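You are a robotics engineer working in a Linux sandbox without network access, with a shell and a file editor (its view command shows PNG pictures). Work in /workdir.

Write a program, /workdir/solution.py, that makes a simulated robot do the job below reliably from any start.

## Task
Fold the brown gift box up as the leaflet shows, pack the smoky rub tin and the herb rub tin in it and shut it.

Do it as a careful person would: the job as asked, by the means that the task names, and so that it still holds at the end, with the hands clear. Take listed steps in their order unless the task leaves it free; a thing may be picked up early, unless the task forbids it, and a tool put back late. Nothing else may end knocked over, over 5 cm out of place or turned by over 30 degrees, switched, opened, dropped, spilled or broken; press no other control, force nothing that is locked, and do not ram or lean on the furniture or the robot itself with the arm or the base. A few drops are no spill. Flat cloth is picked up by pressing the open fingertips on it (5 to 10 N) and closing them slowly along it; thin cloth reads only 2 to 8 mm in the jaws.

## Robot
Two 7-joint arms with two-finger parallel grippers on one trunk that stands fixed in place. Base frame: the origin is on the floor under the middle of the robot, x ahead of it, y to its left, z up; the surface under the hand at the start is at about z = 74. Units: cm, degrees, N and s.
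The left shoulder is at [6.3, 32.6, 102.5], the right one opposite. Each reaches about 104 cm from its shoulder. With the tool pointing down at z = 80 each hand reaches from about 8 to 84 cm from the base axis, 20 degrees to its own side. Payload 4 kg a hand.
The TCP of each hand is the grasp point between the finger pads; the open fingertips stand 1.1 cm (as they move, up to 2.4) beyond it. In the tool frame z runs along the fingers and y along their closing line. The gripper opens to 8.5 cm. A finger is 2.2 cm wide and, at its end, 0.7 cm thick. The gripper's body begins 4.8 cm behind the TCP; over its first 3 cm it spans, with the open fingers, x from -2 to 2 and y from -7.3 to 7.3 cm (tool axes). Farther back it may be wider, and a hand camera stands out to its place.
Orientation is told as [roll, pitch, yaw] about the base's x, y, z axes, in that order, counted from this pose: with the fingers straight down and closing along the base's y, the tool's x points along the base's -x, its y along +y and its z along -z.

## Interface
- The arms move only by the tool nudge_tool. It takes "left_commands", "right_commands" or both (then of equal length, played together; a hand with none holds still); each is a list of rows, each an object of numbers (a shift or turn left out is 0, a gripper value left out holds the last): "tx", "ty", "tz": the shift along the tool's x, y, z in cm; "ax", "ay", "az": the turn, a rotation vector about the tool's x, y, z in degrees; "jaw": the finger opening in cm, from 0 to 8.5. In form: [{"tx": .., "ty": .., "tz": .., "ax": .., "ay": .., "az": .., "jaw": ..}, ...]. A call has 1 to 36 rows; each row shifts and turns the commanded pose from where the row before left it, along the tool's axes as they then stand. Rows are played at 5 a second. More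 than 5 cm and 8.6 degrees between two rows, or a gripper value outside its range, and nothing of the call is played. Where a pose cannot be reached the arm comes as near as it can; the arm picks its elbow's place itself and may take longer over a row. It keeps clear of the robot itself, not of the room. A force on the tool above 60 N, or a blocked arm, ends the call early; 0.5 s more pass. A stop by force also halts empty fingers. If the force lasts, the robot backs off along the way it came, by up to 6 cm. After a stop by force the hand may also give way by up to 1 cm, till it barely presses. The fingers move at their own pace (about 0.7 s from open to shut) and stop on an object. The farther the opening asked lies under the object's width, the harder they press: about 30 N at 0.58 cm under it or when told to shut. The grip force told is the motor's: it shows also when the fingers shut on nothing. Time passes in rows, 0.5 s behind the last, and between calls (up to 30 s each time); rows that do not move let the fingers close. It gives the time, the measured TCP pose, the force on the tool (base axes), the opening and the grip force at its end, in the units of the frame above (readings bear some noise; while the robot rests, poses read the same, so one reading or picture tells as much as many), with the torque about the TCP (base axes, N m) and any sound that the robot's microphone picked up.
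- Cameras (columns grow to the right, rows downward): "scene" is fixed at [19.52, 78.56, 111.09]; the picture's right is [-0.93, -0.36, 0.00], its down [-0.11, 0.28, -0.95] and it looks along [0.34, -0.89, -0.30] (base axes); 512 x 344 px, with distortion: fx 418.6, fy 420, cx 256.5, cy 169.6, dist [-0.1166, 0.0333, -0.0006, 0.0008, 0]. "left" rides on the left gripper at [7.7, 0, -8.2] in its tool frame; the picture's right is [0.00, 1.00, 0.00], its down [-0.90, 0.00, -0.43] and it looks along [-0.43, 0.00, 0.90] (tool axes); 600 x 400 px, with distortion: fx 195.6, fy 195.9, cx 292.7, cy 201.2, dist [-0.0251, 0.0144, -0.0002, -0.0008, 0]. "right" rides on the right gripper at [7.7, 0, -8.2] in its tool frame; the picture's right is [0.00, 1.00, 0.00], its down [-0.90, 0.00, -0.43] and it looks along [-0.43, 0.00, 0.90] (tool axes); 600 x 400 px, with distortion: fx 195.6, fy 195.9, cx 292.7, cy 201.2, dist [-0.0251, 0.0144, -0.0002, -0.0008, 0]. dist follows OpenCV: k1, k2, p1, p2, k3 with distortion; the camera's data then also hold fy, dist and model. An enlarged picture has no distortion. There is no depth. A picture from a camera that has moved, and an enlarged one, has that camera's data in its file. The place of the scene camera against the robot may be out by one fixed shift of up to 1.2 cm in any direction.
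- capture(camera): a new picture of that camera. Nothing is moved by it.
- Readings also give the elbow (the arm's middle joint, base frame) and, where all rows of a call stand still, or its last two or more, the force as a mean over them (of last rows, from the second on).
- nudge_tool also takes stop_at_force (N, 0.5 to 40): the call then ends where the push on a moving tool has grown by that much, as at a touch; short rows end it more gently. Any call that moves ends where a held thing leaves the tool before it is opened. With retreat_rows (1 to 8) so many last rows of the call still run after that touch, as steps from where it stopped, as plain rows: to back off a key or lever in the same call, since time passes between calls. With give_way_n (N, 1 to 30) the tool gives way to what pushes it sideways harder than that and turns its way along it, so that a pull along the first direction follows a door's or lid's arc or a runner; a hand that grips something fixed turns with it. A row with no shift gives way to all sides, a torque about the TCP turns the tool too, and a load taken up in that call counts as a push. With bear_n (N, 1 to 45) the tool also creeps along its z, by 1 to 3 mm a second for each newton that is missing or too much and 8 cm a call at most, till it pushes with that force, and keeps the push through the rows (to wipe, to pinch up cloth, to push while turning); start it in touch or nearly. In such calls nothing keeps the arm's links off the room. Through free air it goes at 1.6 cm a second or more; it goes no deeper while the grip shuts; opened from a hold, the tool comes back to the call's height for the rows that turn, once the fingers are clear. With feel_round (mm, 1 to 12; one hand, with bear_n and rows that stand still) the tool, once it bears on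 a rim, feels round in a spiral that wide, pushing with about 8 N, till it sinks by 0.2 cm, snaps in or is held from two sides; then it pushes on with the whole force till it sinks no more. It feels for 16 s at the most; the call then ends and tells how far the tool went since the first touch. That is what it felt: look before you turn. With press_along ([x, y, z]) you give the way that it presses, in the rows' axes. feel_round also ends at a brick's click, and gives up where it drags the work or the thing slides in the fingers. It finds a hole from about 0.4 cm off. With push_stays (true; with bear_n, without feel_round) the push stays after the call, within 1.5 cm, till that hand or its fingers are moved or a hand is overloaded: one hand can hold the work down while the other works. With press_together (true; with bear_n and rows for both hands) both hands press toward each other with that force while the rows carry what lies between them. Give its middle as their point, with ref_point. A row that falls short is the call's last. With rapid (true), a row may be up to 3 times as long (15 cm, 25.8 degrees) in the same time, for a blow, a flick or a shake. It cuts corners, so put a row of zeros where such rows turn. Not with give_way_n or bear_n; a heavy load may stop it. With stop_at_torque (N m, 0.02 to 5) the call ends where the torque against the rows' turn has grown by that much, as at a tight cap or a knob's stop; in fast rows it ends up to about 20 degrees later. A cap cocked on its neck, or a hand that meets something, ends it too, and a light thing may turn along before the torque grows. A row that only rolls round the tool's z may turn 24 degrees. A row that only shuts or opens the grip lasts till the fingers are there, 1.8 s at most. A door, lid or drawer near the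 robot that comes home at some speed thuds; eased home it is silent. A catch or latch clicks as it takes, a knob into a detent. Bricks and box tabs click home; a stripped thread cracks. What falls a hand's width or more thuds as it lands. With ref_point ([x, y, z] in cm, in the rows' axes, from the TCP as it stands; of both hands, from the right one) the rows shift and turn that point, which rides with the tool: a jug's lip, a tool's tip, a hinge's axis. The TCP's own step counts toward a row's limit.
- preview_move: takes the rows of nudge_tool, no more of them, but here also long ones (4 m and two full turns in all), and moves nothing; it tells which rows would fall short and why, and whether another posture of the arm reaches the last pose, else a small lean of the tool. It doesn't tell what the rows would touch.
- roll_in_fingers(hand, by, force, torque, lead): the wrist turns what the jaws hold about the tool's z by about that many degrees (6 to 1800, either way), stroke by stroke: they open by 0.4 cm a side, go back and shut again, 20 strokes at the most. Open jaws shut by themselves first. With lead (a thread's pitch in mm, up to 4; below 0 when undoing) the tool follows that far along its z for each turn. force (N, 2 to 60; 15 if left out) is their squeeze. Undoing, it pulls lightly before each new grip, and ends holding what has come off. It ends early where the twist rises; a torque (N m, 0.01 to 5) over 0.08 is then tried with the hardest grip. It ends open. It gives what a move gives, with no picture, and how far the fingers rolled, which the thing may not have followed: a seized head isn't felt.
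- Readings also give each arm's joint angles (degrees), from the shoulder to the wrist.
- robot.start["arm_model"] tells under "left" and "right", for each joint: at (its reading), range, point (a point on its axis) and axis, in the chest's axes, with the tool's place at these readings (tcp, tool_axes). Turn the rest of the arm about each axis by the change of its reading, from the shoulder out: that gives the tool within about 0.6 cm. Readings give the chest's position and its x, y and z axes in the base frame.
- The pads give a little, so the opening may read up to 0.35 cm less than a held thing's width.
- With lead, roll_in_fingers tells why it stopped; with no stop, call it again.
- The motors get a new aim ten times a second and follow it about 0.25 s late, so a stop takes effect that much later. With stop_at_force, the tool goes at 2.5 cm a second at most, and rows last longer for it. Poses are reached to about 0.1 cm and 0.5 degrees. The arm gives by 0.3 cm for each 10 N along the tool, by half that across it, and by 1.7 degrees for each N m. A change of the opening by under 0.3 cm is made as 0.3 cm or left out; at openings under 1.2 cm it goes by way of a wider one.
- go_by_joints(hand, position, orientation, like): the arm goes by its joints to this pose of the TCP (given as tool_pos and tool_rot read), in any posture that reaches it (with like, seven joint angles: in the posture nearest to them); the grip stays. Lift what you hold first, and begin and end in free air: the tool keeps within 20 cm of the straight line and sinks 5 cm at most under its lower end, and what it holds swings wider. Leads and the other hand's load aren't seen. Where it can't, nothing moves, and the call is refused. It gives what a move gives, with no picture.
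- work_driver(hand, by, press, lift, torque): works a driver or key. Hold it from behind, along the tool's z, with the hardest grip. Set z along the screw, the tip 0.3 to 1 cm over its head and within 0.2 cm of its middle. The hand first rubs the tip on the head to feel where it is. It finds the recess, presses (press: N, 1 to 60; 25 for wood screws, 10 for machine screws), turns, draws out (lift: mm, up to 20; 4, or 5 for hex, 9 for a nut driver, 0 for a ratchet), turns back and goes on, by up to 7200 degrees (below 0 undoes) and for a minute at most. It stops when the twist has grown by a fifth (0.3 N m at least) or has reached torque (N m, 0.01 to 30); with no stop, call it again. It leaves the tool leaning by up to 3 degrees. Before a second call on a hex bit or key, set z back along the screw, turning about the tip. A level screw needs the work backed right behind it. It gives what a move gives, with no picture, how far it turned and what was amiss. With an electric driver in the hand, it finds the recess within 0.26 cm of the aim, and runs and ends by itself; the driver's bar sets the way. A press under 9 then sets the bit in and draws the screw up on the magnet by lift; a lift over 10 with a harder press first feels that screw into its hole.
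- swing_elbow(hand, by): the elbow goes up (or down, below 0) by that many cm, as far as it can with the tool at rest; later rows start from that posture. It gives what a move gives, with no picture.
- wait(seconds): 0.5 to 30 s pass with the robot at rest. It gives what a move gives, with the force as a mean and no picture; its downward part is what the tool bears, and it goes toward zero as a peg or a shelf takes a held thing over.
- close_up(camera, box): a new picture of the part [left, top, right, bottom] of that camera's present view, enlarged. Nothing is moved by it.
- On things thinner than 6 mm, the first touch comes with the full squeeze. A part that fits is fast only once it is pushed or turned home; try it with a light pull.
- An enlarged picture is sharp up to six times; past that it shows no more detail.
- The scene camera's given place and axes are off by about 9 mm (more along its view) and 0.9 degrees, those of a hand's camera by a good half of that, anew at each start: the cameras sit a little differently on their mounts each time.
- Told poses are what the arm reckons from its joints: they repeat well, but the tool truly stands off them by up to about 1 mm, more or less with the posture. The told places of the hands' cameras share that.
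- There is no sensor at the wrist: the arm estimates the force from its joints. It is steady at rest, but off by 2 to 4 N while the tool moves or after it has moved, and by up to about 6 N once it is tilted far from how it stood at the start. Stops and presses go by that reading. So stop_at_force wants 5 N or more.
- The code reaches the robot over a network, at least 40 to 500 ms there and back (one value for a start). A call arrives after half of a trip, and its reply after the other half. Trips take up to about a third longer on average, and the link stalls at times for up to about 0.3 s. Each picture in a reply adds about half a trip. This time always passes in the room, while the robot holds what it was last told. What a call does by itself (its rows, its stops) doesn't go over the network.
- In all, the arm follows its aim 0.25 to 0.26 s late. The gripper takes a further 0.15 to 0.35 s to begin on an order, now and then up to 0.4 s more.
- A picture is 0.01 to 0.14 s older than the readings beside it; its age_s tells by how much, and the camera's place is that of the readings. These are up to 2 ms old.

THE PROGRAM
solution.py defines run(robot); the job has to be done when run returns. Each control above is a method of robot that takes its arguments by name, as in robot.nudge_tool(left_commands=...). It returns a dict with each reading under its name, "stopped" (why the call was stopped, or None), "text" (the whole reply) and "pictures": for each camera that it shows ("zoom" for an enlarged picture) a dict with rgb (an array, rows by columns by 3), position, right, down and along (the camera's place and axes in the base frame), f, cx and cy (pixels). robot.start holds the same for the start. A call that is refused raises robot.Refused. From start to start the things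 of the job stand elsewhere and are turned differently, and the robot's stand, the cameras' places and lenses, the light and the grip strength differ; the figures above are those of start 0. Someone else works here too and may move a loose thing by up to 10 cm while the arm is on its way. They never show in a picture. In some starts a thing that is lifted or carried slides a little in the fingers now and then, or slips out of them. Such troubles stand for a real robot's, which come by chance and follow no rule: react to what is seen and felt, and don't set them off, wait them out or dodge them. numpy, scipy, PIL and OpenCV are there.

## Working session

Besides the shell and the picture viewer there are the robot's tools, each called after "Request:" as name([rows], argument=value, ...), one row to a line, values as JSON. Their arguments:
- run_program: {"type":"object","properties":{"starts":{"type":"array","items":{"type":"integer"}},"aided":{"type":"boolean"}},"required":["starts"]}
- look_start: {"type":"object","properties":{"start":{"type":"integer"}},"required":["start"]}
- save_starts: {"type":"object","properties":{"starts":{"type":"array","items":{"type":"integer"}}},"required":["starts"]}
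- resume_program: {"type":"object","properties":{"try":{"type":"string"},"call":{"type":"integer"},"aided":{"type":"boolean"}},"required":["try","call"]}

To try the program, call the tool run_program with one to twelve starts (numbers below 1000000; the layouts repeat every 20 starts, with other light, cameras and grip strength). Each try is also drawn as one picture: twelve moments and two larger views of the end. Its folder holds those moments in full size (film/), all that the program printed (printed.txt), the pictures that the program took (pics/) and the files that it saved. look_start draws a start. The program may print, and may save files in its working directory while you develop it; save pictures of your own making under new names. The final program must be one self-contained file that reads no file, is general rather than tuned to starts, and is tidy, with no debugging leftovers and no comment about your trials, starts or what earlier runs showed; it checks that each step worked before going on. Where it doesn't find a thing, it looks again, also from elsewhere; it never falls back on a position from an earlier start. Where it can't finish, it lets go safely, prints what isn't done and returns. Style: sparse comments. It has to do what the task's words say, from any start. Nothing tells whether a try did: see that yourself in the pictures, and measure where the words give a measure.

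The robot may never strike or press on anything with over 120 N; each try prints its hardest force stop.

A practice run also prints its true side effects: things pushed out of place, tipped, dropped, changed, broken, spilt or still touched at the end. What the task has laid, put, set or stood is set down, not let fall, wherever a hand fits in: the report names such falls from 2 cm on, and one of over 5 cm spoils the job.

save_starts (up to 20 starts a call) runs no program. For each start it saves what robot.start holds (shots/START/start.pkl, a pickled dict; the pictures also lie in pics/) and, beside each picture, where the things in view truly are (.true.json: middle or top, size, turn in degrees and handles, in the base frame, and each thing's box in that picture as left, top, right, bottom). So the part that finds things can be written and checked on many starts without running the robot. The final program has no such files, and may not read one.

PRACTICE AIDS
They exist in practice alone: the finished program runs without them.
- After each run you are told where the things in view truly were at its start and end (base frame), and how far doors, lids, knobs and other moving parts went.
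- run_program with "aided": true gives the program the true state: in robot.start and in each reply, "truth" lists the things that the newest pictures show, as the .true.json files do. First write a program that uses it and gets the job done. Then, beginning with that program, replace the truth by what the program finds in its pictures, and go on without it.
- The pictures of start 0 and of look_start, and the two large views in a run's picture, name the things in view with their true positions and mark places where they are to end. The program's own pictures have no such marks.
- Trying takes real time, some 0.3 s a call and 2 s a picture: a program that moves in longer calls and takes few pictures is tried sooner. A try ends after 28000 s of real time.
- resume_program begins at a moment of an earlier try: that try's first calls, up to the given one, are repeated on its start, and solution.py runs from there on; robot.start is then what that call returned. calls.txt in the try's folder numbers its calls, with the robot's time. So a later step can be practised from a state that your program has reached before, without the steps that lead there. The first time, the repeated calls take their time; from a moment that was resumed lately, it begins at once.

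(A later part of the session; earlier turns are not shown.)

```bash
cd /workdir && cat src/a_core.py src/b_card.py
```

```text
"""Folds the gift box as its leaflet shows, packs the two rub tins and shuts it."""
import contextlib
import itertools
import math
import re
from typing import NamedTuple

import cv2
import numpy as np
from scipy import ndimage, optimize, spatial
from scipy.spatial.transform import Rotation

HANDS = ('left', 'right')
SIDE = {'left': -1, 'right': 1}
OTHER = {'left': 'right', 'right': 'left'}
X, Y, Z = np.eye(3)
DOWN = np.diag([-1.0, 1.0, -1.0])
TABLE = 74.0
CARD = 0.3
PAD = 0.75
OPEN = 8.5
JAW_STEP = 0.31
FAST, EASY, SLOW, CREEP = 4.0, 1.5, 0.7, 0.35  # cm a row


class Failed(Exception):
    pass


def sin(degrees):
    return math.sin(math.radians(degrees))


def cos(degrees):
    return math.cos(math.radians(degrees))


def unit(v):
    return np.asarray(v, float) / np.linalg.norm(v)


def turn(axis, degrees):
    return cv2.Rodrigues(unit(axis) * math.radians(degrees))[0]


def rotvec(R):
    return Rotation.from_matrix(R).as_rotvec()


def wrap(degrees):
    return (degrees + 180) % 360 - 180


def finger_length(jaw):
    return float(np.interp(jaw, [0, 2, 4, 6, 7.5, 8.5], [2.36, 2.36, 2.21, 1.86, 1.46, 1.08]))


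class Pose(NamedTuple):
    """A hand's pose, by the point midway between its fingertips, and the pace of the way there."""
    tip: np.ndarray
    R: np.ndarray
    jaw: float
    step: float = FAST

    @property
    def tcp(self):
        return self.tip - self.R[:, 2] * finger_length(self.jaw)

    def but(self, shift=0, **changes):
        return self._replace(tip=self.tip + shift, **changes)

    def backed(self, by, **changes):
        return self.but(-self.R[:, 2] * by, **changes)


class Frame(NamedTuple):
    """The box's frame: x to its right, y to its lid, z up from the table. side = -1 mirrors x."""
    x: float
    y: float
    yaw: float
    z: float = TABLE
    side: int = 1

    def of(self, hand):
        return self._replace(side=SIDE[hand])

    def vector(self, v):
        return turn(Z, self.yaw) @ (np.asarray(v, float) * (self.side, 1, 1))

    def point(self, p):
        return self.vector(p) + (self.x, self.y, self.z)

    def local(self, p):
        return turn(Z, -self.yaw) @ (np.asarray(p, float) - (self.x, self.y, self.z)) * (self.side, 1, 1)

    def pose(self, tip, up, camera, jaw, step=FAST):
        """up runs from the fingertips to the wrist; camera is the side that the camera stands on."""
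        z = -unit(self.vector(up))
        y = unit(np.cross(z, self.vector(camera)))
        return Pose(self.point(tip), np.column_stack([np.cross(y, z), y, z]), jaw, step)


def blend(a, b, t):
    return Pose(a.tip + (b.tip - a.tip) * t, a.R @ cv2.Rodrigues(rotvec(a.R.T @ b.R) * t)[0], a.jaw + (b.jaw - a.jaw) * t, b.step)


def between(a, b):
    """Rows from a to b at b's pace."""
    length = max(np.linalg.norm(b.tip - a.tip), np.linalg.norm(b.tcp - a.tcp), abs(b.jaw - a.jaw) / 2)
    swing = np.degrees(np.linalg.norm(rotvec(a.R.T @ b.R)))
    n = max(1, math.ceil(length / b.step - 0.01), math.ceil(swing / np.clip(7 * b.step, 3, 8.4) - 0.01))
    return [blend(a, b, t) for t in np.arange(1, n + 1) / n]


def rows_along(start, waypoints):
    rows = []
    for pose in waypoints:
        rows += between(rows[-1] if rows else start, pose)
    return rows


def hand_spheres(pose):
    """Centres and radii of spheres that cover a hand."""
    parts = [(0, 0, -10, 4), (0, 0, -15, 4.4), (0, 0, -22, 4.6), (0, 0, -30, 4.6), (7.9, 0, -11.9, 2.3), (-5.2, 0, -12.4, 2.4)]
    for s in (-1, 1):
        half = pose.jaw / 2
        parts += [(0, s * (half + 0.4), -1, 1.2), (0, s * (half + 1.5), -4.6, 1.6), (0, s * (4.8 + half / 4), -8.8, 1.6), (6, 3 * s, -18.4, 2.3)]
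    parts = np.array(parts)
    return pose.tip + parts[:, :3] @ pose.R.T, parts[:, 3]


def joined(*parts):
    return [np.concatenate(column) for column in zip(*parts)]


def clearance(some, others):
    (p, r), (q, s) = some, others
    return float((np.linalg.norm(p[:, None] - q, axis=2) - r[:, None] - s).min())


class Linkage:
    """One arm's joints, to tell which poses it reaches and in what posture."""
    EASY_POSTURE = np.array([-8, 30, -42, 82, 20, 76, 145.0])

    def __init__(self, model, chest):
        self.at, self.limits = np.array(model['at']), np.array(model['range'])
        self.points, self.axes = np.array(model['point']) + chest, np.array([unit(a) for a in model['axis']])
        self.tcp, self.R = np.array(model['tcp']) + chest, np.array(model['tool_axes']).T
        self.handedness = np.sign(self.axes[6] @ self.R[:, 2])

    def forward(self, q):
        R, t, points, axes = np.eye(3), np.zeros(3), [], []
        for p, a, angle in zip(self.points, self.axes, q - self.at):
            points.append(R @ p + t)
            axes.append(R @ a)
            M = turn(a, angle)
            t, R = t + R @ (p - M @ p), R @ M
        return R @ self.tcp + t, R @ self.R, np.array(points), np.array(axes)

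    def solve(self, pose, q=None):
        """Joint angles for a pose, reached from q or afresh, and the degrees that are left to the nearest limit."""
        fresh = q is None
        q = (self.EASY_POSTURE if fresh else q).copy()
        for _ in range(60):
            tcp, R, points, axes = self.forward(q)
            error = np.r_[(pose.tcp - tcp) / 30, rotvec(pose.R @ R.T)]
            if np.linalg.norm(error) < 0.003:
                break
            J = np.r_[np.cross(axes, tcp - points).T / 30, axes.T]
            change = np.degrees(J.T @ np.linalg.solve(J @ J.T + 0.002 * np.eye(6), error))
            q += change * min(1, 20 / np.abs(change[:6]).max())
        else:
            return q, -100.0
        if fresh and q[5] < 0:
            q = self.solve(pose, np.r_[q[:4], wrap(q[4] + 180), -q[5], q[6] + 180])[0]
        if fresh:
            q[6] = wrap(q[6])
        room = np.minimum(q - self.limits[:, 0], self.limits[:, 1] - q)
        room[3] = min(room[3], q[3] - 20)
        return q, float(room.min())

    def spheres(self, q):
        joints = self.forward(q)[2]
        return np.concatenate([np.linspace(joints[i], joints[i + 2], 8) for i in (1, 3)]), np.full(16, 5.5)

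    def room(self, poses):
        q, least = None, math.inf
        for pose in poses:
            q, room = self.solve(pose, q)
            least = min(least, room)
        return least


class Arms:
    def __init__(self, robot):
        self.robot = robot
        self.reading = robot.start
        self.linkage = {hand: Linkage(robot.start['arm_model'][hand], robot.start['chest position']) for hand in HANDS}
        self.aim = {hand: self.measured(hand) for hand in HANDS}
        self.wanted = dict(self.aim)
        self.jaw = dict.fromkeys(HANDS, math.inf)
        self.heard = ''

    def measured(self, hand, jaw=None):
        R = Rotation.from_euler('xyz', self.reading[hand + '_tool_rot'], degrees=True).as_matrix() @ DOWN
        jaw = float(np.clip(self.width(hand), 0, OPEN)) if jaw is None else jaw
        return Pose(np.array(self.reading[hand + '_tool_pos']) + R[:, 2] * finger_length(jaw), R, jaw)

    def width(self, hand):
        return self.reading[hand + '_grip_width']

    def force(self, hand):
        return np.array(self.reading[hand + '_ft_force'])

    def spheres(self):
        """Centres and radii of spheres that cover both arms."""
        return joined(*[hand_spheres(self.measured(hand)) for hand in HANDS],
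                      *[self.linkage[hand].spheres(np.array(self.reading[hand + '_joint angles'])) for hand in HANDS])

    def note(self, reply):
        self.reading = reply
        self.heard += str(reply.get('heard', ''))

    def commands(self, hand, rows):
        last, commands = self.aim[hand], []
        jaws = [0.0 if pose.jaw < JAW_STEP else round(min(float(pose.jaw), OPEN), 3) for pose in rows]
        for pose, jaw in zip(rows, jaws):
            values = [*last.R.T @ (pose.tcp - last.tcp), *np.degrees(rotvec(last.R.T @ pose.R))]
            commands.append({key: round(float(v), 4) for key, v in zip(('tx', 'ty', 'tz', 'ax', 'ay', 'az'), values)})
            jaw = jaws[-1] if abs(jaw - jaws[-1]) < JAW_STEP else jaw
            if abs(jaw - self.jaw[hand]) >= JAW_STEP:
                commands[-1]['jaw'] = self.jaw[hand] = jaw
            last = pose
        return commands

    def move(self, paths, stop_at_force=None):
        """Plays the hands' waypoints together. Returns False if a touch ended the move."""
        rows = {hand: rows_along(self.aim[hand], path) for hand, path in paths.items()}
        self.wanted.update({hand: path[-1] for hand, path in paths.items()})
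        options = {'stop_at_force': stop_at_force} if stop_at_force else {}
        for _ in range(16):
            for hand in HANDS:
                if not rows.get(hand) and self.aim[hand] is not self.wanted[hand]:
                    rows[hand] = between(self.aim[hand], self.wanted[hand])
            rows = {hand: r for hand, r in rows.items() if r}
            if not rows:
                return True
            n = min(36, max(map(len, rows.values())))
            batch = {hand: (r + r[-1:] * n)[:n] for hand, r in rows.items()}
            self.note(self.robot.nudge_tool(**{hand + '_commands': self.commands(hand, r) for hand, r in batch.items()}, **options))
            short = {key.split()[0]: text for key, text in self.reading.items() if 'out of reach' in key}
            stop = self.reading['stopped'] or ' '.join(short.values())
            if not stop:
                for hand in batch:
                    rows[hand] = rows[hand][n:]
                    self.aim[hand] = batch[hand][-1] if rows[hand] else self.wanted[hand]
                continue
            # A stop sets both hands' aims to where they stand; falling short sets only that hand's.
            self.jaw.update(dict.fromkeys(batch, math.inf))
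            row = min(int(re.search(r'row (\d+)|$', stop).group(1) or n), n) - 1
            self.aim.update({hand: batch[hand][row] for hand in batch})
            for hand in HANDS if self.reading['stopped'] else short:
                self.aim[hand] = self.measured(hand, self.aim[hand].jaw)
            near = short and all(math.dist(self.aim[hand].tip, batch[hand][row].tip) < 4 for hand in short if hand in batch)
            if not near and 'left the tool' not in stop:
                self.wanted.update({hand: self.aim[hand] for hand in paths})
                if stop_at_force and not short:
                    return False
                raise Failed('the arm was stopped: ' + stop)
            rows = {hand: rows_along(self.aim[hand], r[row + 1:] if near else r[min(row, len(r) - 1):]) for hand, r in rows.items()}
            self.wanted.update({hand: self.aim[hand] for hand in short if not rows.get(hand)})
        self.wanted.update({hand: self.aim[hand] for hand in paths})
        raise Failed('the arm kept stopping')

    def wait(self, seconds):
        self.note(self.robot.wait(seconds=seconds))

    def go(self, hand, *waypoints, **options):
        return self.move({hand: waypoints}, **options)

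    def rise(self, hand, height):
        here = self.aim[hand]
        if here.tip[2] < TABLE + height - 0.1:
            self.go(hand, here.but(Z * (TABLE + height - here.tip[2]), step=FAST))

    def travel(self, hand, pose, height=14, slack=100):
        """Goes through free air to a pose by way of this height over the table, in an easy posture and with the wrist unwound."""
        if math.dist(self.measured(hand).tcp, self.aim[hand].tcp) > 1:
            self.aim[hand] = self.wanted[hand] = self.measured(hand, self.aim[hand].jaw)
        linkage, over = self.linkage[hand], pose.but(Z * max(0, TABLE + height - pose.tip[2]), step=FAST)
        self.rise(hand, height)
        easy, q = linkage.solve(over)[0], np.array(self.reading[hand + '_joint angles'])
        for row in between(self.aim[hand], over):
            q = linkage.solve(row, q)[0]
        if np.abs(q - easy)[:6].max() > slack and self.swing(hand, over, easy):
            return self.go(hand, self.aim[hand].but(jaw=pose.jaw), pose)
        spin = (wrap(q[6]) - q[6]) * linkage.handedness
        way = [blend(self.aim[hand], over, t) for t in (1 / 3, 2 / 3, 1)]
        return self.go(hand, *[p.but(R=p.R @ turn(Z, spin * (i + 1) / 3)) for i, p in enumerate(way)], pose)

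    def swing(self, hand, pose, posture):
        """Goes by the joints to this posture, over the pose. Returns False if the arm finds no way."""
        self.rise(hand, max(pose.tip[2] - TABLE, 20))
        pose = pose.but(Z * max(0, TABLE + 20 - pose.tip[2]), jaw=self.aim[hand].jaw)
        angles = Rotation.from_matrix(pose.R @ DOWN).as_euler('xyz', degrees=True)
        try:
            self.note(self.robot.go_by_joints(hand=hand, position=pose.tcp.tolist(), orientation=angles.tolist(), like=posture.tolist()))
        except self.robot.Refused:
            return False
        self.aim[hand] = self.wanted[hand] = self.measured(hand, pose.jaw)
        return True


# The blank, in its own frame.
HALF_DEPTH = 5.15
WALL, LID = 5.5, 9.95
EAR_X, SIDE_X, WING_X = 8.0, 8.32, 7.2
FRONT, BACK = -1, 1
TIN_RADIUS, TIN_HEIGHT = 2.55, 2.4


def cut_panels():
    """Each panel's parent and outline. An outline starts and ends at the ends of the panel's crease."""
    wide = lambda half: half + [(-x, y) for x, y in half[::-1]]
    deep = lambda half: half + [(x, -y) for x, y in half[::-1]]
    panels = {'floor': (None, wide([(SIDE_X, -HALF_DEPTH), (SIDE_X, HALF_DEPTH)])),
              'front wall': ('floor', wide([(8, -5.15), (8, -10.65), (1, -10.65), (0.7, -9.95), (0.01, -9.65)])),
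              'back wall': ('floor', wide([(8, 5.15), (8, 10.65)])),
              'lid': ('back wall', wide([(7.2, 10.65), (7.2, 20.6)])),
              'tuck': ('lid', wide([(6.65, 20.6), (6.65, 23.2), (6.3, 24.4), (5.6, 25.1), (4.5, 25.4)]))}
    ear = [(8, 5.45), (12.25, 5.45), (12.65, 5.85), (12.65, 8.9), (10.15, 10.3), (8, 10.45)]
    wing = [(7.2, 10.95), (7.9, 11.05), (8.65, 11.4), (9.4, 12), (10.2, 12.85), (11, 13.95), (11.7, 15.15), (11.7, 18.45), (7.2, 20)]
    for hand in HANDS:
        for name, parent, outline in (('outer wall', 'floor', deep([(SIDE_X, 5.3), (13.83, 5.3)])),
                                      ('wall top', f'{hand} outer wall', deep([(13.83, 4.93), (14.52, 4.93)])),
                                      ('inner wall', f'{hand} wall top', deep([(14.52, 4.9), (19.75, 4.65), (19.75, 1), (20.05, 1)])),
                                      ('front ear', 'front wall', [(x, -y) for x, y in ear]),
                                      ('back ear', 'back wall', ear), ('wing', 'lid', wing)):
            panels[f'{hand} {name}'] = parent, [(x * SIDE[hand], y) for x, y in outline]
    return {name: (parent, np.array([(x, y, CARD / 2) for x, y in outline])) for name, (parent, outline) in panels.items()}


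PANELS = cut_panels()


def within(outline, points):
    """Which points lie within a flat outline."""
    a, b = outline[:, None], np.roll(outline, -1, 0)[:, None]
    x, y = points[:, 0], points[:, 1]
    spans = (a[..., 1] > y) != (b[..., 1] > y)
    crossing = a[..., 0] + (y - a[..., 1]) * (b[..., 0] - a[..., 0]) / (b[..., 1] - a[..., 1] + 1e-9)
    return (spans & (x < crossing)).sum(0) % 2 == 1


def edge_points(outline, spacing=0.5):
    """Points along an outline, with the way out of it."""
    points, outward = [], []
    winding = np.sign(np.cross(outline, np.roll(outline, -1, 0))[:, 2].sum())
    for a, b in zip(outline, np.roll(outline, -1, 0)):
        n = round(np.linalg.norm(b - a) / spacing)
        points += [a + (b - a) * (i + 0.5) / n for i in range(n)]
        outward += [np.cross(unit(b - a), Z) * winding] * n
    return np.array(points), np.array(outward)


EDGES = {name: edge_points(outline) for name, (_, outline) in PANELS.items()}


class Card:
    """The blank with its creases folded by these angles, in the box's frame."""

    def __init__(self, folds):
        self.places = {'floor': (np.eye(3), np.zeros(3))}
        for name, (parent, outline) in list(PANELS.items())[1:]:
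            axis, (R, t) = outline[-1] - outline[0], self.places[parent]
            M = turn(axis, folds.get(name, 0) * np.sign(np.cross(axis, outline.mean(0) - outline[0])[2]))
            self.places[name] = R @ M, t + R @ (outline[0] - M @ outline[0])
        parts = [(EDGES[name][0] @ R.T + t, EDGES[name][1] @ R.T, np.tile(R[:, 2], (len(EDGES[name][0]), 1))) for name, (R, t) in self.places.items()]
        self.points, self.outward, self.normals = joined(*parts)
        self.names = np.concatenate([[name] * len(EDGES[name][0]) for name in self.places])

    def edges(self, eye):
        """The edges as they show from this point, their directions, and which of them are in sight."""
        toward = eye - self.points
        face = -np.sign((toward * self.normals).sum(1) * (toward * self.outward).sum(1))
        seen = np.ones(len(self.points), bool)
        for name, (R, t) in self.places.items():
            outline, others = PANELS[name][1], self.names != name
            beside, origin = (self.points + self.outward * 0.45 - t) @ R, (eye - t) @ R
            seen &= ~(others & (np.abs(beside[:, 2] - CARD / 2) < 0.15) & (np.abs(self.normals @ R[:, 2]) > 0.9) & within(outline, beside))
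            own = (self.points + self.outward * 0.1 - t) @ R
            share = (own[:, 2] - CARD / 2) / (own[:, 2] - origin[2] + 1e-9)
            seen &= ~(others & (share > 0.002) & (share < 1) & within(outline, own + (origin - own) * share[:, None]))
        return self.points + self.normals * face[:, None] * CARD / 2, np.cross(self.normals, self.outward), seen
```

```bash
cd /workdir && cat dev/resume.py dev/mk.sh dev/aid.py tmp/m3.py tmp/m1.py; cat src/g_plan.py
```

```text
"""resume.py RUN T: writes tmp/state.py, which makes run() go on from the look nearest to T; prints the call."""
import sys,pickle,zlib,base64
def recs(p):
    f=open(p,'rb')
    while True:
        try: yield pickle.load(f)
        except EOFError: return
if __name__=='__main__':
    run,T=sys.argv[1],float(sys.argv[2]); R=list(recs(f'/workdir/runs/{run}/rec.pk'))
    s=min((d for k,d in R if k=='state'),key=lambda d:abs(d['t']-T))
    model=pickle.load(open('/workdir/shots/17/start.pkl','rb'))['arm_model']
    open('/workdir/tmp/state.py','w').write(f'''
import zlib, base64
STATE, MODEL = _pickle.loads(zlib.decompress(base64.b64decode({base64.b64encode(zlib.compress(pickle.dumps((s,model))))!r})))
def resumed(robot):
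    robot.start.setdefault('arm_model', MODEL); robot.start.setdefault('chest position', [0, 0, 102.47]); _take(robot.start)
    job = Job(robot); load_state(job, STATE); job.views = [job.eyes.view(h) for h in HANDS]; return job
def main(job): go_on(job)
def run(robot):
    try: main(resumed(robot))
    except Exception:
        import traceback; log(traceback.format_exc())
''')
    print([l for l in open(f'/workdir/runs/{run}/calls.txt') if f" {s['t']:.1f} s" in l], {k:round(v) for k,v in s['folds'].items()})
#!/bin/bash
cd /workdir; cat src/*.py dev/aid.py "$@" > solution.py; python3 -m py_compile solution.py && rm -rf __pycache__

# ---------------- dev helpers
import builtins, time as _time
_log = None
def log(*a):
    global _log
    if LOCAL: builtins.print(*a); return
    if _log is None: _log = open('log.txt', 'w')
    builtins.print(*a, file=_log); _log.flush()
LOCAL = globals().get('LOCAL', False)
TRUTH = {}
def _take(rep):
    for t in rep.get('truth', []): TRUTH[t['name'].replace('brown gift box ', '')] = t
_note = Arms.note
def _note2(self, reply):
    _note(self, reply); _take(reply)
    if not LOCAL and 'click' in reply['text']: log('  TEXT', [l for l in reply['text'].split('\n') if 'click' in l])
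    if reply['stopped']: log('  STOP', reply['stopped'][:90])
    if not LOCAL:
        for k in reply:
            if k not in self.robot.start and k != 'truth' and 'stop' not in k and 'joints allow' not in k and 'mean force' not in k: log('  KEY', k, reply[k])
Arms.note = _note2
def true_frame():
    b = TRUTH['brown gift box']; return Frame(b['centre'][0], b['centre'][1], b['yaw'])
_shown = {}
def _new(key, v, tol):
    if key in _shown and np.abs(np.subtract(v, _shown[key])).max() < tol: return False
    _shown[key] = v; return True
def angles(full=False):
    if 'brown gift box' not in TRUTH: return ''
    b = TRUTH['brown gift box']
    if full: _shown.clear()
    for n, t in TRUTH.items():
        if 'now' in t: _shown.setdefault(n, 0)
    out = [f"{''.join(w[0] for w in n.split()).upper()}={t['now']:.0f}" for n, t in TRUTH.items() if 'now' in t and _new(n, t['now'], 1.8)]
    if _new('box', [*b['centre'], b['yaw'] / 5, b['tilt'] / 5], 0.25): out.append(f"box({b['centre'][0]:.1f},{b['centre'][1]:.1f},{b['centre'][2] - 74.15:.1f}) {b['yaw']:.0f} t{b['tilt']}")
    return ' '.join(out)
def say(arms, tag, *views, **kw):
    L = arms.reading
    if not LOCAL: _take(arms.robot.start) if not TRUTH else 0
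    out = []
    for h in HANDS:
        e = np.linalg.norm(arms.measured(h, arms.aim[h].jaw).tip - arms.aim[h].tip); F = arms.force(h); q = np.array(L[h + '_joint angles']); lim = arms.linkage[h].limits
        s = [f"F{','.join(str(round(v)) for v in F)}"] * bool(_new(h + 'F', F, 5)) + [f'w{arms.width(h):.2f}'] * bool(not (LOCAL and arms.aim[h].jaw == 0 and arms.reading[h + '_grasp_force'] < 29) and _new(h + 'w', arms.width(h), .1)) + [f'e{e:.1f}'] * bool(e > .6)
        s += [f'q{j + 1}={q[j]:.0f}' for j in range(7) if min(q[j] - lim[j, 0], lim[j, 1] - q[j]) < 10] + [f'q{np.round(q).astype(int)}'] * JOINTS
        if s: out.append(h[0].upper() + ':' + ' '.join(s))
    if 'bear' in tag or 'fold_back' in tag: out.append(str([np.round(true_frame().local(arms.measured(h).tip), 2).tolist() + [round(arms.force(h)[2])] for h in HANDS if arms.aim[h].tip[2] > TABLE + 6]))
    log(f"{''.join(w[:4] for w in tag.rstrip('0123456789').split('_')) + tag[len(tag.rstrip('0123456789')):]} {L['t']:.0f}s", angles(), *out, arms.heard, *(['|', arms.robot.hits()] if LOCAL else []))
    arms.heard = arms.heard if 'lock' in tag else ''
    if LOCAL:
        if views and SNAP: arms.robot.snap(tag, views, **kw)
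    elif views and PICS: zoom(arms, kw.get('at', (0, 0, 4)), kw.get('half', 13))
JOINTS = False; SNAP = True; PICS = True
def zoom(arms, at, half, cam='scene'):
    c = arms.robot.start['pictures'].get(cam) if cam == 'scene' else None
    if c is None:
        c = arms.robot.capture(camera=cam)['pictures'][cam]
        if cam == 'scene': arms.robot.start['pictures'][cam] = c
    d = true_frame().point(at) - c['position']; z = d @ c['along']
    u = c['cx'] + c['f'] * (d @ c['right']) / z; v = c['cy'] + c['f'] * (d @ c['down']) / z; k = c['f'] * half / z
    H, W = c['rgb'].shape[:2]
    _take(arms.robot.close_up(camera=cam, box=[max(0, u - k * 1.5), max(0, v - k), min(W, u + k * 1.5), min(H, v + k)]))

import sys as _sys
VIEW = {}
QUIET = ('travel', 'rise', 'swing', 'move_tin', 'pick_tin')
_move = Arms.move
def _move2(self, paths, **k):
    f = _sys._getframe(1)
    if f.f_code.co_name == 'go': f = f.f_back
    name = f.f_code.co_name; n = _move2.count[name] = _move2.count.get(name, 0) + 1 if _move2.last == name else 1
    if name not in QUIET: _move2.last = name
    try: return _move(self, paths, **k)
    finally:
        if not LOCAL:
            with open('aims.txt', 'a') as out: out.write(repr((self.reading['t'], {h: [np.round(self.aim[h].tip, 4).tolist(), np.round(self.aim[h].R, 6).tolist(), float(self.aim[h].jaw)] for h in HANDS})) + '\n')
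        if name not in QUIET:
            tag = f'{name}{n}'; v = VIEW.get(tag) or VIEW.get(name) or ((), {})
            say(self, tag, *v[0], **v[1])
_move2.count = {}; _move2.last = None
Arms.move = _move2
def tin_at(n): return np.array(TRUTH[n + ' rub tin']['centre'])
import pickle as _pickle
def true_folds(): return {n.replace('tuck flap', 'tuck').replace('lid wing', 'wing'): t['now'] for n, t in TRUTH.items() if 'now' in t}
def short(n): return ''.join(w[0] for w in n.split()).upper()
def record(kind, **data):
    if not LOCAL:
        with open('rec.pk', 'ab') as out: _pickle.dump((kind, data), out)
def key(views): return [tuple(np.round(v.told_place, 2)) for v in views]
OVERRIDE = False
_view = Eyes.view
def _view2(self, hand, reply=None):
    reply = reply or self.arms.robot.capture(camera=hand); _take(reply); v = _view(self, hand, reply)
    record('view', key=key([v])[0], hand=hand, spheres=v.spheres, t=self.arms.reading['t'], truth=dict(TRUTH), error=v.error.copy(), fresh=[t['name'] for t in reply.get('truth', [])])
    return v
Eyes.view = _view2
def state(job):
    p = job.plan
    return dict(t=job.arms.reading['t'], box=tuple(job.box), folds=job.folds, tins=job.tins, locked=job.locked, errors=job.eyes.errors,
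                plan=p and (tuple(p.handle), p.bearing, p.camera, tuple(p.back), tuple(p.sides), tuple(p.closing), p.closer, p.swept[::7].astype(np.float16)),
                bench=(job.bench.inside.astype(np.float16), job.bench.clear.astype(np.float16)), aim={h: tuple(job.arms.aim[h]) for h in HANDS})
def compare(job, tag, names=()):
    if 'brown gift box' not in TRUTH: return log(tag, f"{job.arms.reading['t']:.0f}s", np.round(job.box[:3], 1), *[f'{short(n)}={job.folds[n]:.0f}' for n in names])
    T, F = true_frame(), true_folds(); d = T.local(job.box.point((0, 0, 0)))
    wrong = [n for n in F if abs(job.folds.get(n, 0) - F[n]) > 7]
    bad = max(abs(d[0]), abs(d[1])) > 0.35 or abs(wrap(job.box.yaw - T.yaw)) > 2 or any(n in names for n in wrong)
    log(f"== {tag} {job.arms.reading['t']:.0f}s err {d[0]:.2f} {d[1]:.2f} {wrap(job.box.yaw - T.yaw):.1f}", *[f'{short(n)}={job.folds.get(n, 0):.0f}/{F[n]:.0f}' for n in wrong], 'BAD' * bool(bad))
    if OVERRIDE and bad: job.box = T; job.folds = {**job.folds, **F}
_look = Job.look
def _look2(self, *outcomes):
    expected = outcomes[0] if outcomes else {}
    try: _look(self, *outcomes)
    except Failed:
        if not OVERRIDE: raise
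        log('LOOK FAILED'); self.box = true_frame(); self.folds = {**self.folds, **true_folds()}
    compare(self, f'look q{_locate2.q:.2f} {_locate2.t:.0f}cpu', expected); record('state', **state(self))
Job.look = _look2
_locate = locate
def _locate2(views, box, before, expected):
    t = _time.process_time(); out = _locate(views, box, before, expected); _locate2.q, _locate2.t = out[2], _time.process_time() - t
    record('locate', views=key(views), box=tuple(box), before=dict(before), expected=list(expected), out=(tuple(out[0]), dict(out[1]), out[2]))
    return out
_locate2.q = _locate2.t = 0
locate = _locate2
_survey = Job.survey
def _survey2(self):
    _take(self.arms.robot.start); _survey(self); compare(self, f'survey {len(self.views)}'); log('   errors', *[np.round(e, 2) for e in self.eyes.errors.values()])
Job.survey = _survey2
_plan = make_plan
def make_plan(*a):
    p = _plan(*a); log('   plan', p.handle.hand, int(p.handle.camera[0]), p.bearing, p.camera, *[np.round(f[:3]).astype(int) for f in p[3:6]], p.closer); return p
_find = find_tin
def find_tin(views, name, *a):
    p = _find(views, name, *a)
    if name + ' rub tin' in TRUTH:
        d = None if p is None else np.round(p[:2] - tin_at(name)[:2], 1)
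        if p is None or np.abs(d).max() > 0.25: log('   tin', name, len(views), d, np.round(tin_at(name), 1))
    return p
if not LOCAL:
    def print(*a): log('PRINT', *a); builtins.print(*a)
_run = run
def run(robot):
    try: _run(robot)
    except Exception:
        import traceback; log(traceback.format_exc())
    if TRUTH: log('END', angles(True))
def load_state(job, s):
    job.box, job.folds, job.tins, job.locked = Frame(*s['box']), dict(s['folds']), dict(s['tins']), set(s['locked'])
    for h in HANDS:
        job.eyes.errors[h][:] = s['errors'][h]; job.arms.aim[h] = job.arms.wanted[h] = Pose(*s['aim'][h])
    p = s['plan']; job.plan = p and Plan(Handle(*p[0]), p[1], p[2], *[Frame(*f) for f in p[3:6]], p[6], p[7].astype(float))
    job.bench = Bench.__new__(Bench); job.bench.points = grid(Bench.LOW, Bench.HIGH, Bench.STEP, TABLE); job.bench.inside, job.bench.clear = (a.astype(float) for a in s['bench'])
def go_on(job):
    """Runs the steps from a loaded state on."""
    job.survey = lambda: None; seek = job.seek_tin; job.seek_tin = lambda *n: None
    if job.locked or job.folds.get('left front ear', 0) > 30:
        bring = job.bring; job.clear_table = lambda: None; job.bring = lambda g, s: bring(g, s) if g is job.plan.closing else None
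    if job.folds.get('tuck', 0) > 30: job.packed = lambda n: True
    try:
        for part in job.steps():
            if 'front wall' in part: job.seek_tin = seek; job.views = job.views or [job.eyes.view(h) for h in HANDS]
    except Failed as e: log('NOT DONE', part, e)
    if TRUTH: log('END', angles(True))
_swing = Arms.swing
def _swing2(self, hand, pose, posture):
    q = np.round(self.reading[hand + '_joint angles']).astype(int); ok = _swing(self, hand, pose, posture)
    log('   swing', hand, ok, q, np.round(posture).astype(int), _sys._getframe(2).f_code.co_name); return ok
Arms.swing = _swing2
_check = Job.check_place
def _check2(self):
    seen = []; view = self.eyes.view
    self.eyes.view = lambda h: (seen.append(view(h)), seen[-1])[1]
    try: _check(self)
    except Failed:
        log('CHECK FAILED')
        if not OVERRIDE or not close(true_frame(), self.box, 0.8, 3): raise
    finally:
        self.eyes.view = view
        if not LOCAL:
            card = Card(self.folds); near = best_frame(seen, card, self.box); record('check', views=key(seen), box=tuple(self.box), folds=dict(self.folds))
            log(f'   check {match(seen, card, near):.2f} {math.dist(near[:2], self.box[:2]):.1f} {wrap(near.yaw - self.box.yaw):.0f}')
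Job.check_place = _check2
_wait = Arms.wait
def _wait2(self, s): _wait(self, s); say(self, 'wait')
Arms.wait = _wait2
import sys,glob,json,cv2,numpy as np
ims=[]
for d in sys.argv[1:]:
    pics=sorted(p for p in glob.glob(d+'/pics/*_left.png'))
    top=[p for p in pics if json.load(open(p[:-3]+'json'))['along'][2]<-0.97]
    row=[]
    for p in (top[-3],top[-1]):
        im=cv2.imread(p)[40:240,190:430]; cv2.putText(im,d[-3:],(3,15),0,0.5,(0,0,255),2); row.append(im)
    ims.append(np.hstack(row))
while len(ims)%3: ims.append(ims[0]*0)
cv2.imwrite('tmp/a.png',np.vstack([np.hstack(ims[i:i+3]) for i in range(0,len(ims),3)]))
import sys,glob,json,cv2,numpy as np
d=sys.argv[1]; t0,t1=map(float,sys.argv[2:4])
caps=[l.split() for l in open(d+'/calls.txt') if 'capture' in l]
pics=sorted(p for p in glob.glob(d+'/pics/*.png') if not p.split('/')[-1].startswith('000'))
ims=[]
for c,p in zip(caps,pics):
    t=float(c[1])
    if t0<=t<=t1:
        im=cv2.imread(p); j=json.load(open(p[:-3]+'json'))
        print(c[:2],p.split('/')[-1],j['position'],j['along'])
        cv2.putText(im,f"{c[0]} {t} {p.split('/')[-1]}",(5,20),0,0.6,(0,0,255),2)
        ims.append(cv2.resize(im,(390,260),interpolation=cv2.INTER_AREA))
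while len(ims)%4: ims.append(ims[0]*0)
cv2.imwrite('tmp/a.png',np.vstack([np.hstack(ims[i:i+4]) for i in range(0,len(ims),4)]))


def at_side(hand, folds):
    return {f'{hand} {name}': angle for name, angle in folds.items()}


STANDING = {'front wall': 66, 'back wall': 91, 'lid': -29, 'left back ear': -45, 'right back ear': -45}
BUCKLED = {'back wall': 38, 'lid': 65, 'tuck': -33}
EARS_IN = {'back ear': 94, 'front ear': 94}
LOCKED = {'outer wall': 90, 'wall top': 82, 'inner wall': 98, 'front ear': 90, 'back ear': 90}
SPRUNG = {'outer wall': 51, 'wall top': 42, 'inner wall': 58}, {'outer wall': 48}
TRAY = {'front wall': 90, 'back wall': 90, 'lid': -27, **at_side('left', LOCKED), **at_side('right', LOCKED)}
BEHIND_EARS = grid((-24, 11), (25, 18), 1, 0).reshape(-1, 3)  # where the hands pass low


class Plan(NamedTuple):
    """Who lifts the front wall and how, and the places to which the blank is carried for its back wall, sides and lid."""
    handle: Handle
    bearing: float
    camera: int
    back: Frame
    sides: Frame
    closing: Frame
    closer: str
    swept: np.ndarray


def stretch(arms, hand, poses):
    """By how much these poses are too far from the shoulder or too near to it."""
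    shoulder = arms.linkage[hand].forward(Linkage.EASY_POSTURE)[2][1]
    reach = np.linalg.norm([pose.tcp - pose.R[:, 2] * 31 - shoulder for pose in poses], axis=1)
    return max(0, reach.max() - 67, 31 - reach.min())


def free_frames(bench, card, frames):
    """In which frames the floor lies on the table and the card is clear of what else stands there."""
    return ((bench.at(bench.inside, placed(frames, PANELS['floor'][1])).min(1) > 1)
            & (bench.at(bench.clear, placed(frames, card.points[::3])).min(1) > 1.5))


def station(bench, card, wish, strain):
    """The free frame near the one wished for in which the arms work with ease."""
    frames = around(wish, 26, 2, 0, 1)
    frames = frames[free_frames(bench, card, frames)]
    away = np.hypot(frames[:, 0] - wish.x, (frames[:, 1] - wish.y) / 2)
    best = math.inf, None
    for i in np.argsort(away):
        if away[i] < best[0]:
            best = min(best, (away[i] + 3 * strain(Frame(*frames[i])), Frame(*frames[i])), key=lambda one: one[0])
    return best


def route(bench, card, start, end):
    """Frames from start to end, moved aside wherever the card would sweep over something."""
    swing = wrap(end.yaw - start.yaw)
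    n = math.ceil(max(abs(swing) / 8, math.dist(start[:2], end[:2]) / 2.5, 1))
    frames, aside = [start], np.zeros(2)
    for t in np.arange(1, n) / n:
        straight = Frame(start.x + (end.x - start.x) * t, start.y + (end.y - start.y) * t, start.yaw + swing * t)
        near = around(straight, 12, 1, 0, 1)
        near = near[free_frames(bench, card, near)]
        if len(near):
            shifts = near[:, :2] - straight[:2]
            aside = shifts[(np.linalg.norm(shifts, axis=1) + np.linalg.norm(shifts - aside, axis=1) / 2).argmin()]
        frames.append(Frame(straight.x + aside[0], straight.y + aside[1], straight.yaw))
    return frames + [end]


def aside(hand, box, jaw=0.0):
    return Pose(np.array([44, np.clip(box.y - SIDE[hand] * 34, -55, 52), TABLE + 26]), turn(Z, -SIDE[hand] * 90) @ DOWN, jaw)


def plan_lift(arms, hand, frames, tried):
    """How this hand takes the front wall, and how the other one keeps out of its way. What has been tried counts for less."""
    box, own, other, plans = frames[0], arms.linkage[hand], arms.linkage[OTHER[hand]], []
    for camera in (X, -X):
        handle = Handle(hand, camera, 2.5 * SIDE[hand])
        poses = [edge_pusher(box, handle, 0, -1.2, 3), handle.pose(box, 85, 4.0)]
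        room = own.room([*poses, *[handle.pose(frame, 74) for frame in frames[::2]]])
        fingers, arm = joined(*map(hand_spheres, poses)), own.spheres(own.solve(poses[0])[0])
        for bearing, side in itertools.product(range(-90, 91, 15), (1, -1)):
            holder = anchor(box, handle, bearing, side, 0)
            gap = clearance(hand_spheres(holder), fingers)
            if gap > 0.5 and room > 3:
                q, other_room = other.solve(holder)
                arm_gap = math.inf
                for pose in (holder, *[blend(holder.but(Z * 13), aside(OTHER[hand], box), t) for t in (0, 0.3, 0.6)]):
                    q, spheres = other.solve(pose, q)[0], hand_spheres(pose)
                    arm_gap = min(arm_gap, clearance(other.spheres(q), joined(arm, fingers)),
                                  clearance(spheres, arm), 8 + clearance(spheres, fingers))
                if arm_gap > 2 and other_room > 3:
                    ease = min(room, other_room, 20) + 6 * min(gap, 3) + min(arm_gap, 16)
                    alike = sum((one, other_side) == (hand, side) and abs(angle - bearing) < 30 for one, angle, other_side in tried)
                    plans.append((ease - 10 * alike, handle, bearing, side))
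    return max(plans, key=lambda one: one[0], default=(-math.inf, None, 0, 0))


def plan_parking(arms, bench, tins, swept):
    """New places for the tins that lie where the card will sweep or are awkward to reach; None if there is no room."""
    places = bench.points[::2, ::2].reshape(-1, 3)
    places = places[(bench.at(bench.inside, places) > 4.5) & (bench.at(bench.clear, places) > 8)]
    distance = spatial.cKDTree(swept[:, :2]).query
    places, parking = places[distance(places[:, :2])[0] > 6.5], {}
    for name, place in tins.items():
        hand = tin_hand(tins, name)
        strain = lambda spot: stretch(arms, hand, [Tongs(hand).pose(spot, height) for height in (0, 13)])
        if distance(place[:2])[0] < 5.5 or strain(place) > 3:
            others = [parking.get(other, tins[other]) for other in tins if other != name]
            for near in places[np.argsort(np.linalg.norm(places - place, axis=1))]:
                if all(math.dist(near[:2], other[:2]) > 11 for other in others) and strain(near) == 0:
                    parking[name] = near
                    break
            else:
                return None
    return parking


def tin_hand(tins, name):
    return 'left' if tins[name][1] >= max(place[1] for place in tins.values()) else 'right'


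def tongs_for(arms, hand, *places):
    """Upright jaws, unless the arm needs them tilted to reach these places."""
    strain = lambda tongs: max(3, stretch(arms, hand, [tongs.pose(place, height) for place in places for height in (0, 13)]))
    return min((Tongs(hand, tilt) for tilt in (0, 12, -12, 24, -24)), key=strain)


def make_plan(arms, bench, box, tins, tried):
    flat, standing, tray = Card({'front wall': 70}), Card(STANDING), Card(TRAY)

    def back_strain(hand, frame):
        handle, crank = Handle(hand, X, 2.5 * SIDE[hand]), frame.of(OTHER[hand])
        return (stretch(arms, hand, [handle.pose(frame, angle) for angle in (28, 135)])
                + stretch(arms, OTHER[hand], [lid_reach(crank).backed(12), lid_grip(crank, 3, 162, 98), lid_grip(crank, 3, 90, 70).backed(9)]))

    def side_strain(frame):
        crowding = 15 * (bench.at(bench.clear, placed(np.array([frame[:3]]), BEHIND_EARS)) == 0).mean()
        return crowding + sum(stretch(arms, hand, [wedge(frame.of(hand), 24, 1), rolling(frame.of(hand), 150), over_lid(frame.of(hand), -27),
                                                   side_holder(OTHER[hand]).pose(frame.of(OTHER[hand]), 76)]) for hand in HANDS)

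    def lid_strain(hand, frame):
        return (stretch(arms, hand, [lid_corner(frame.of(hand), -12), tuck_grip(frame.of(hand), 58, 28), tucking(frame.of(OTHER[hand]), 67, 113)])
                + stretch(arms, OTHER[hand], [backstop(frame.of(OTHER[hand]), 0, FAST)]))

    closings = [(*station(bench, tray, Frame(46, -21 * SIDE[hand], 270 + 45 * SIDE[hand]), lambda f: lid_strain(hand, f)), hand) for hand in HANDS]
    _, closing, closer = min(closings, key=lambda one: one[0] - SIDE[one[2]])
    plans = []
    for shift in (0, 5, 10, 15):
        side_cost, sides = station(bench, standing, Frame(48, -2 - shift, 270), side_strain)
        for hand in HANDS:
            back_cost, back = station(bench, flat, Frame(44, -4 * SIDE[hand] - shift, 270 + 78 * SIDE[hand]), lambda f: back_strain(hand, f))
            if not (back and sides and closing):
                continue
            to_back, to_sides = route(bench, flat, box, back), route(bench, standing, back, sides)
            lanes = np.concatenate([grid(low, high, 2, 0).reshape(-1, 3) for low, high in (((-37, -8), (37, 6)), ((-16, 6), (17, 17)))])
            swept = [placed(np.array(frames)[:, :3], points[::2]).reshape(-1, 3)
                     for frames, points in (([box], Card({}).points), (to_back, flat.points), (to_sides, standing.points), ([sides], lanes))]
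            swept = np.concatenate(swept)
            parking = plan_parking(arms, bench, tins, swept)
            ease, handle, bearing, camera = plan_lift(arms, hand, to_back + to_sides, tried)
            if handle and parking is not None:
                cost = side_cost + back_cost + shift / 2 + 4 * len(parking) + abs(wrap(back.yaw - box.yaw)) / 10 - ease
                plans.append((cost, Plan(handle, bearing, camera, back, sides, closing, closer, swept)))
    if not plans:
        raise Failed('there is no room on the table to fold the box')
    return min(plans, key=lambda one: one[0])[1]
```

```bash
cd /workdir && python3 dev/resume.py 047_start198 642; grep -n "look q" runs/047_start198/log.txt | tail -14; diff <(cat src/*.py) tmp/v048.py | head -150
```

```text
['260 641.7 s nudge_tool\n'] {'left outer wall': 90, 'left wall top': 68, 'left inner wall': 109, 'left front ear': 80, 'left back ear': 90, 'front wall': 92, 'back wall': 91, 'right outer wall': 90, 'right wall top': 82, 'right inner wall': 98, 'right front ear': 90, 'right back ear': 90, 'lid': -37}
42:== look q0.67 1cpu 176s err 0.13 -0.04 0.4 
68:== look q0.51 4cpu 265s err 0.12 -0.06 0.2 
76:== look q0.57 0cpu 299s err 0.01 -0.09 -0.1 
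98:== look q0.59 3cpu 396s err 0.01 -0.12 -0.3 
120:== look q0.62 2cpu 491s err -0.05 -0.03 -0.3 
146:== look q0.60 8cpu 563s err -0.08 -0.08 0.3 
171:== look q0.60 7cpu 642s err -0.04 -0.05 -0.1 LWT=68/83 LIW=109/96 LFE=80/89 BAD
179:== look q0.60 1cpu 677s err -0.01 -0.04 -0.3 
187:== look q0.62 1cpu 708s err -0.02 -0.04 -0.3 
197:== look q0.65 2cpu 764s err 0.00 -0.01 0.4 
206:== look q0.65 2cpu 806s err -0.03 -0.06 -0.4 
212:== look q0.61 1cpu 835s err 0.01 0.33 0.2 
220:== look q0.61 2cpu 871s err -0.03 0.09 0.3 
230:== look q0.68 2cpu 924s err -0.07 0.11 0.6 
319c319
< TIN_RADIUS, TIN_HEIGHT = 2.55, 2.4
---
> TIN_HEIGHT = 2.4
1011c1011
<     """How a hand holds a tin. As a rule the jaws stand aslant, for in the box they have room only across its corner."""
---
>     """How a hand holds a tin. The jaws stand aslant, as they have room only across the box's corner."""
1014d1013
<     yaw: float = 48.0
1017,1025c1016
<         return Pose(np.array([*place[:2], TABLE + height]), turn(Z, -SIDE[self.hand] * self.yaw) @ DOWN @ turn(Y, self.tilt), jaw, step)
< 
<     def gap(self, place, jaw, things):
<         return clearance(joined(*[hand_spheres(self.pose(place, height, jaw)) for height in (0.8, 2.5, 4, 6, 8, 10, 13)]), things)
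< 
<     def turned_clear(self, place, jaw, things):
<         """These tongs, turned as far as need be to go down beside the things."""
<         turned = (self._replace(yaw=self.yaw + by) for by in range(-45, 166, 15))
<         return max(turned, key=lambda one: min(one.gap(place, jaw, things), 1.5) - abs(one.yaw - self.yaw) / 200)
---
>         return Pose(np.array([*place[:2], TABLE + height]), turn(Z, -SIDE[self.hand] * 48) @ DOWN @ turn(Y, self.tilt), jaw, step)
1045,1048c1036,1038
< def tin_way(taking, tongs, places, things):
<     """The legs of a tin's way: low over the bare table, and higher from where something is to be crossed or the jaws have to turn."""
<     height = 2.2 if taking == tongs else 8.5
<     legs = [[taking.pose(places[0], height, step=EASY)]]
---
> def tin_way(tongs, places, things):
>     """The legs of a tin's way: low over the bare table, and higher from where something is to be crossed."""
>     legs, height = [[tongs.pose(places[0], 2.2, step=EASY)]], 2.2
1357,1359d1346
<     def card_points(self):
<         return placed(np.array([self.box[:3]]), Card(self.folds).points)[0]
< 
1362,1364c1349
<         arms, hand, points = self.arms, tin_hand(self.tins, name), self.card_points()
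<         raised = points[points[:, 2] > TABLE + 0.7]
<         things = np.array([*raised, self.other_tin(name)]), np.r_[[CARD / 2] * len(raised), TIN_RADIUS]
---
>         arms, hand = self.arms, tin_hand(self.tins, name)
1368,1369c1353
<             jaw, heights = (8, (13, 5)) if tongs.gap(self.tins[name], 8, things) > 1.5 else (6.2, (13, 8.5))
<             tongs = tongs.turned_clear(self.tins[name], jaw, things)
---
>             jaw, heights = (6.2, (13, 8.5)) if self.in_box(self.tins[name]) else (8, (13, 5))
1386,1387c1370,1371
<         arms, taking, points = self.arms, self.pick_tin(name, goal), self.card_points()
<         tongs = Tongs(taking.hand) if self.in_box(goal) else taking
---
>         arms, tongs = self.arms, self.pick_tin(name, goal)
>         points = placed(np.array([self.box[:3]]), Card(self.folds).points)[0]
1390c1374
<         for waypoints in tin_way(taking, tongs, [start, *detour, goal], things):
---
>         for waypoints in tin_way(tongs, [start, *detour, goal], things):
1394d1377
<             self.seek_tin(name)
```

```bash
cd /workdir && export OMP_NUM_THREADS=1 && python3 tmp/m3.py runs/049_* && cat runs/048_start211/printed.txt runs/049_start231/printed.txt | head -40
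```

```text
Trying again: the card is not in the left hand
Trying again: the herb rub tin is not in the fingers
Trying again: the card is not in the left hand
```

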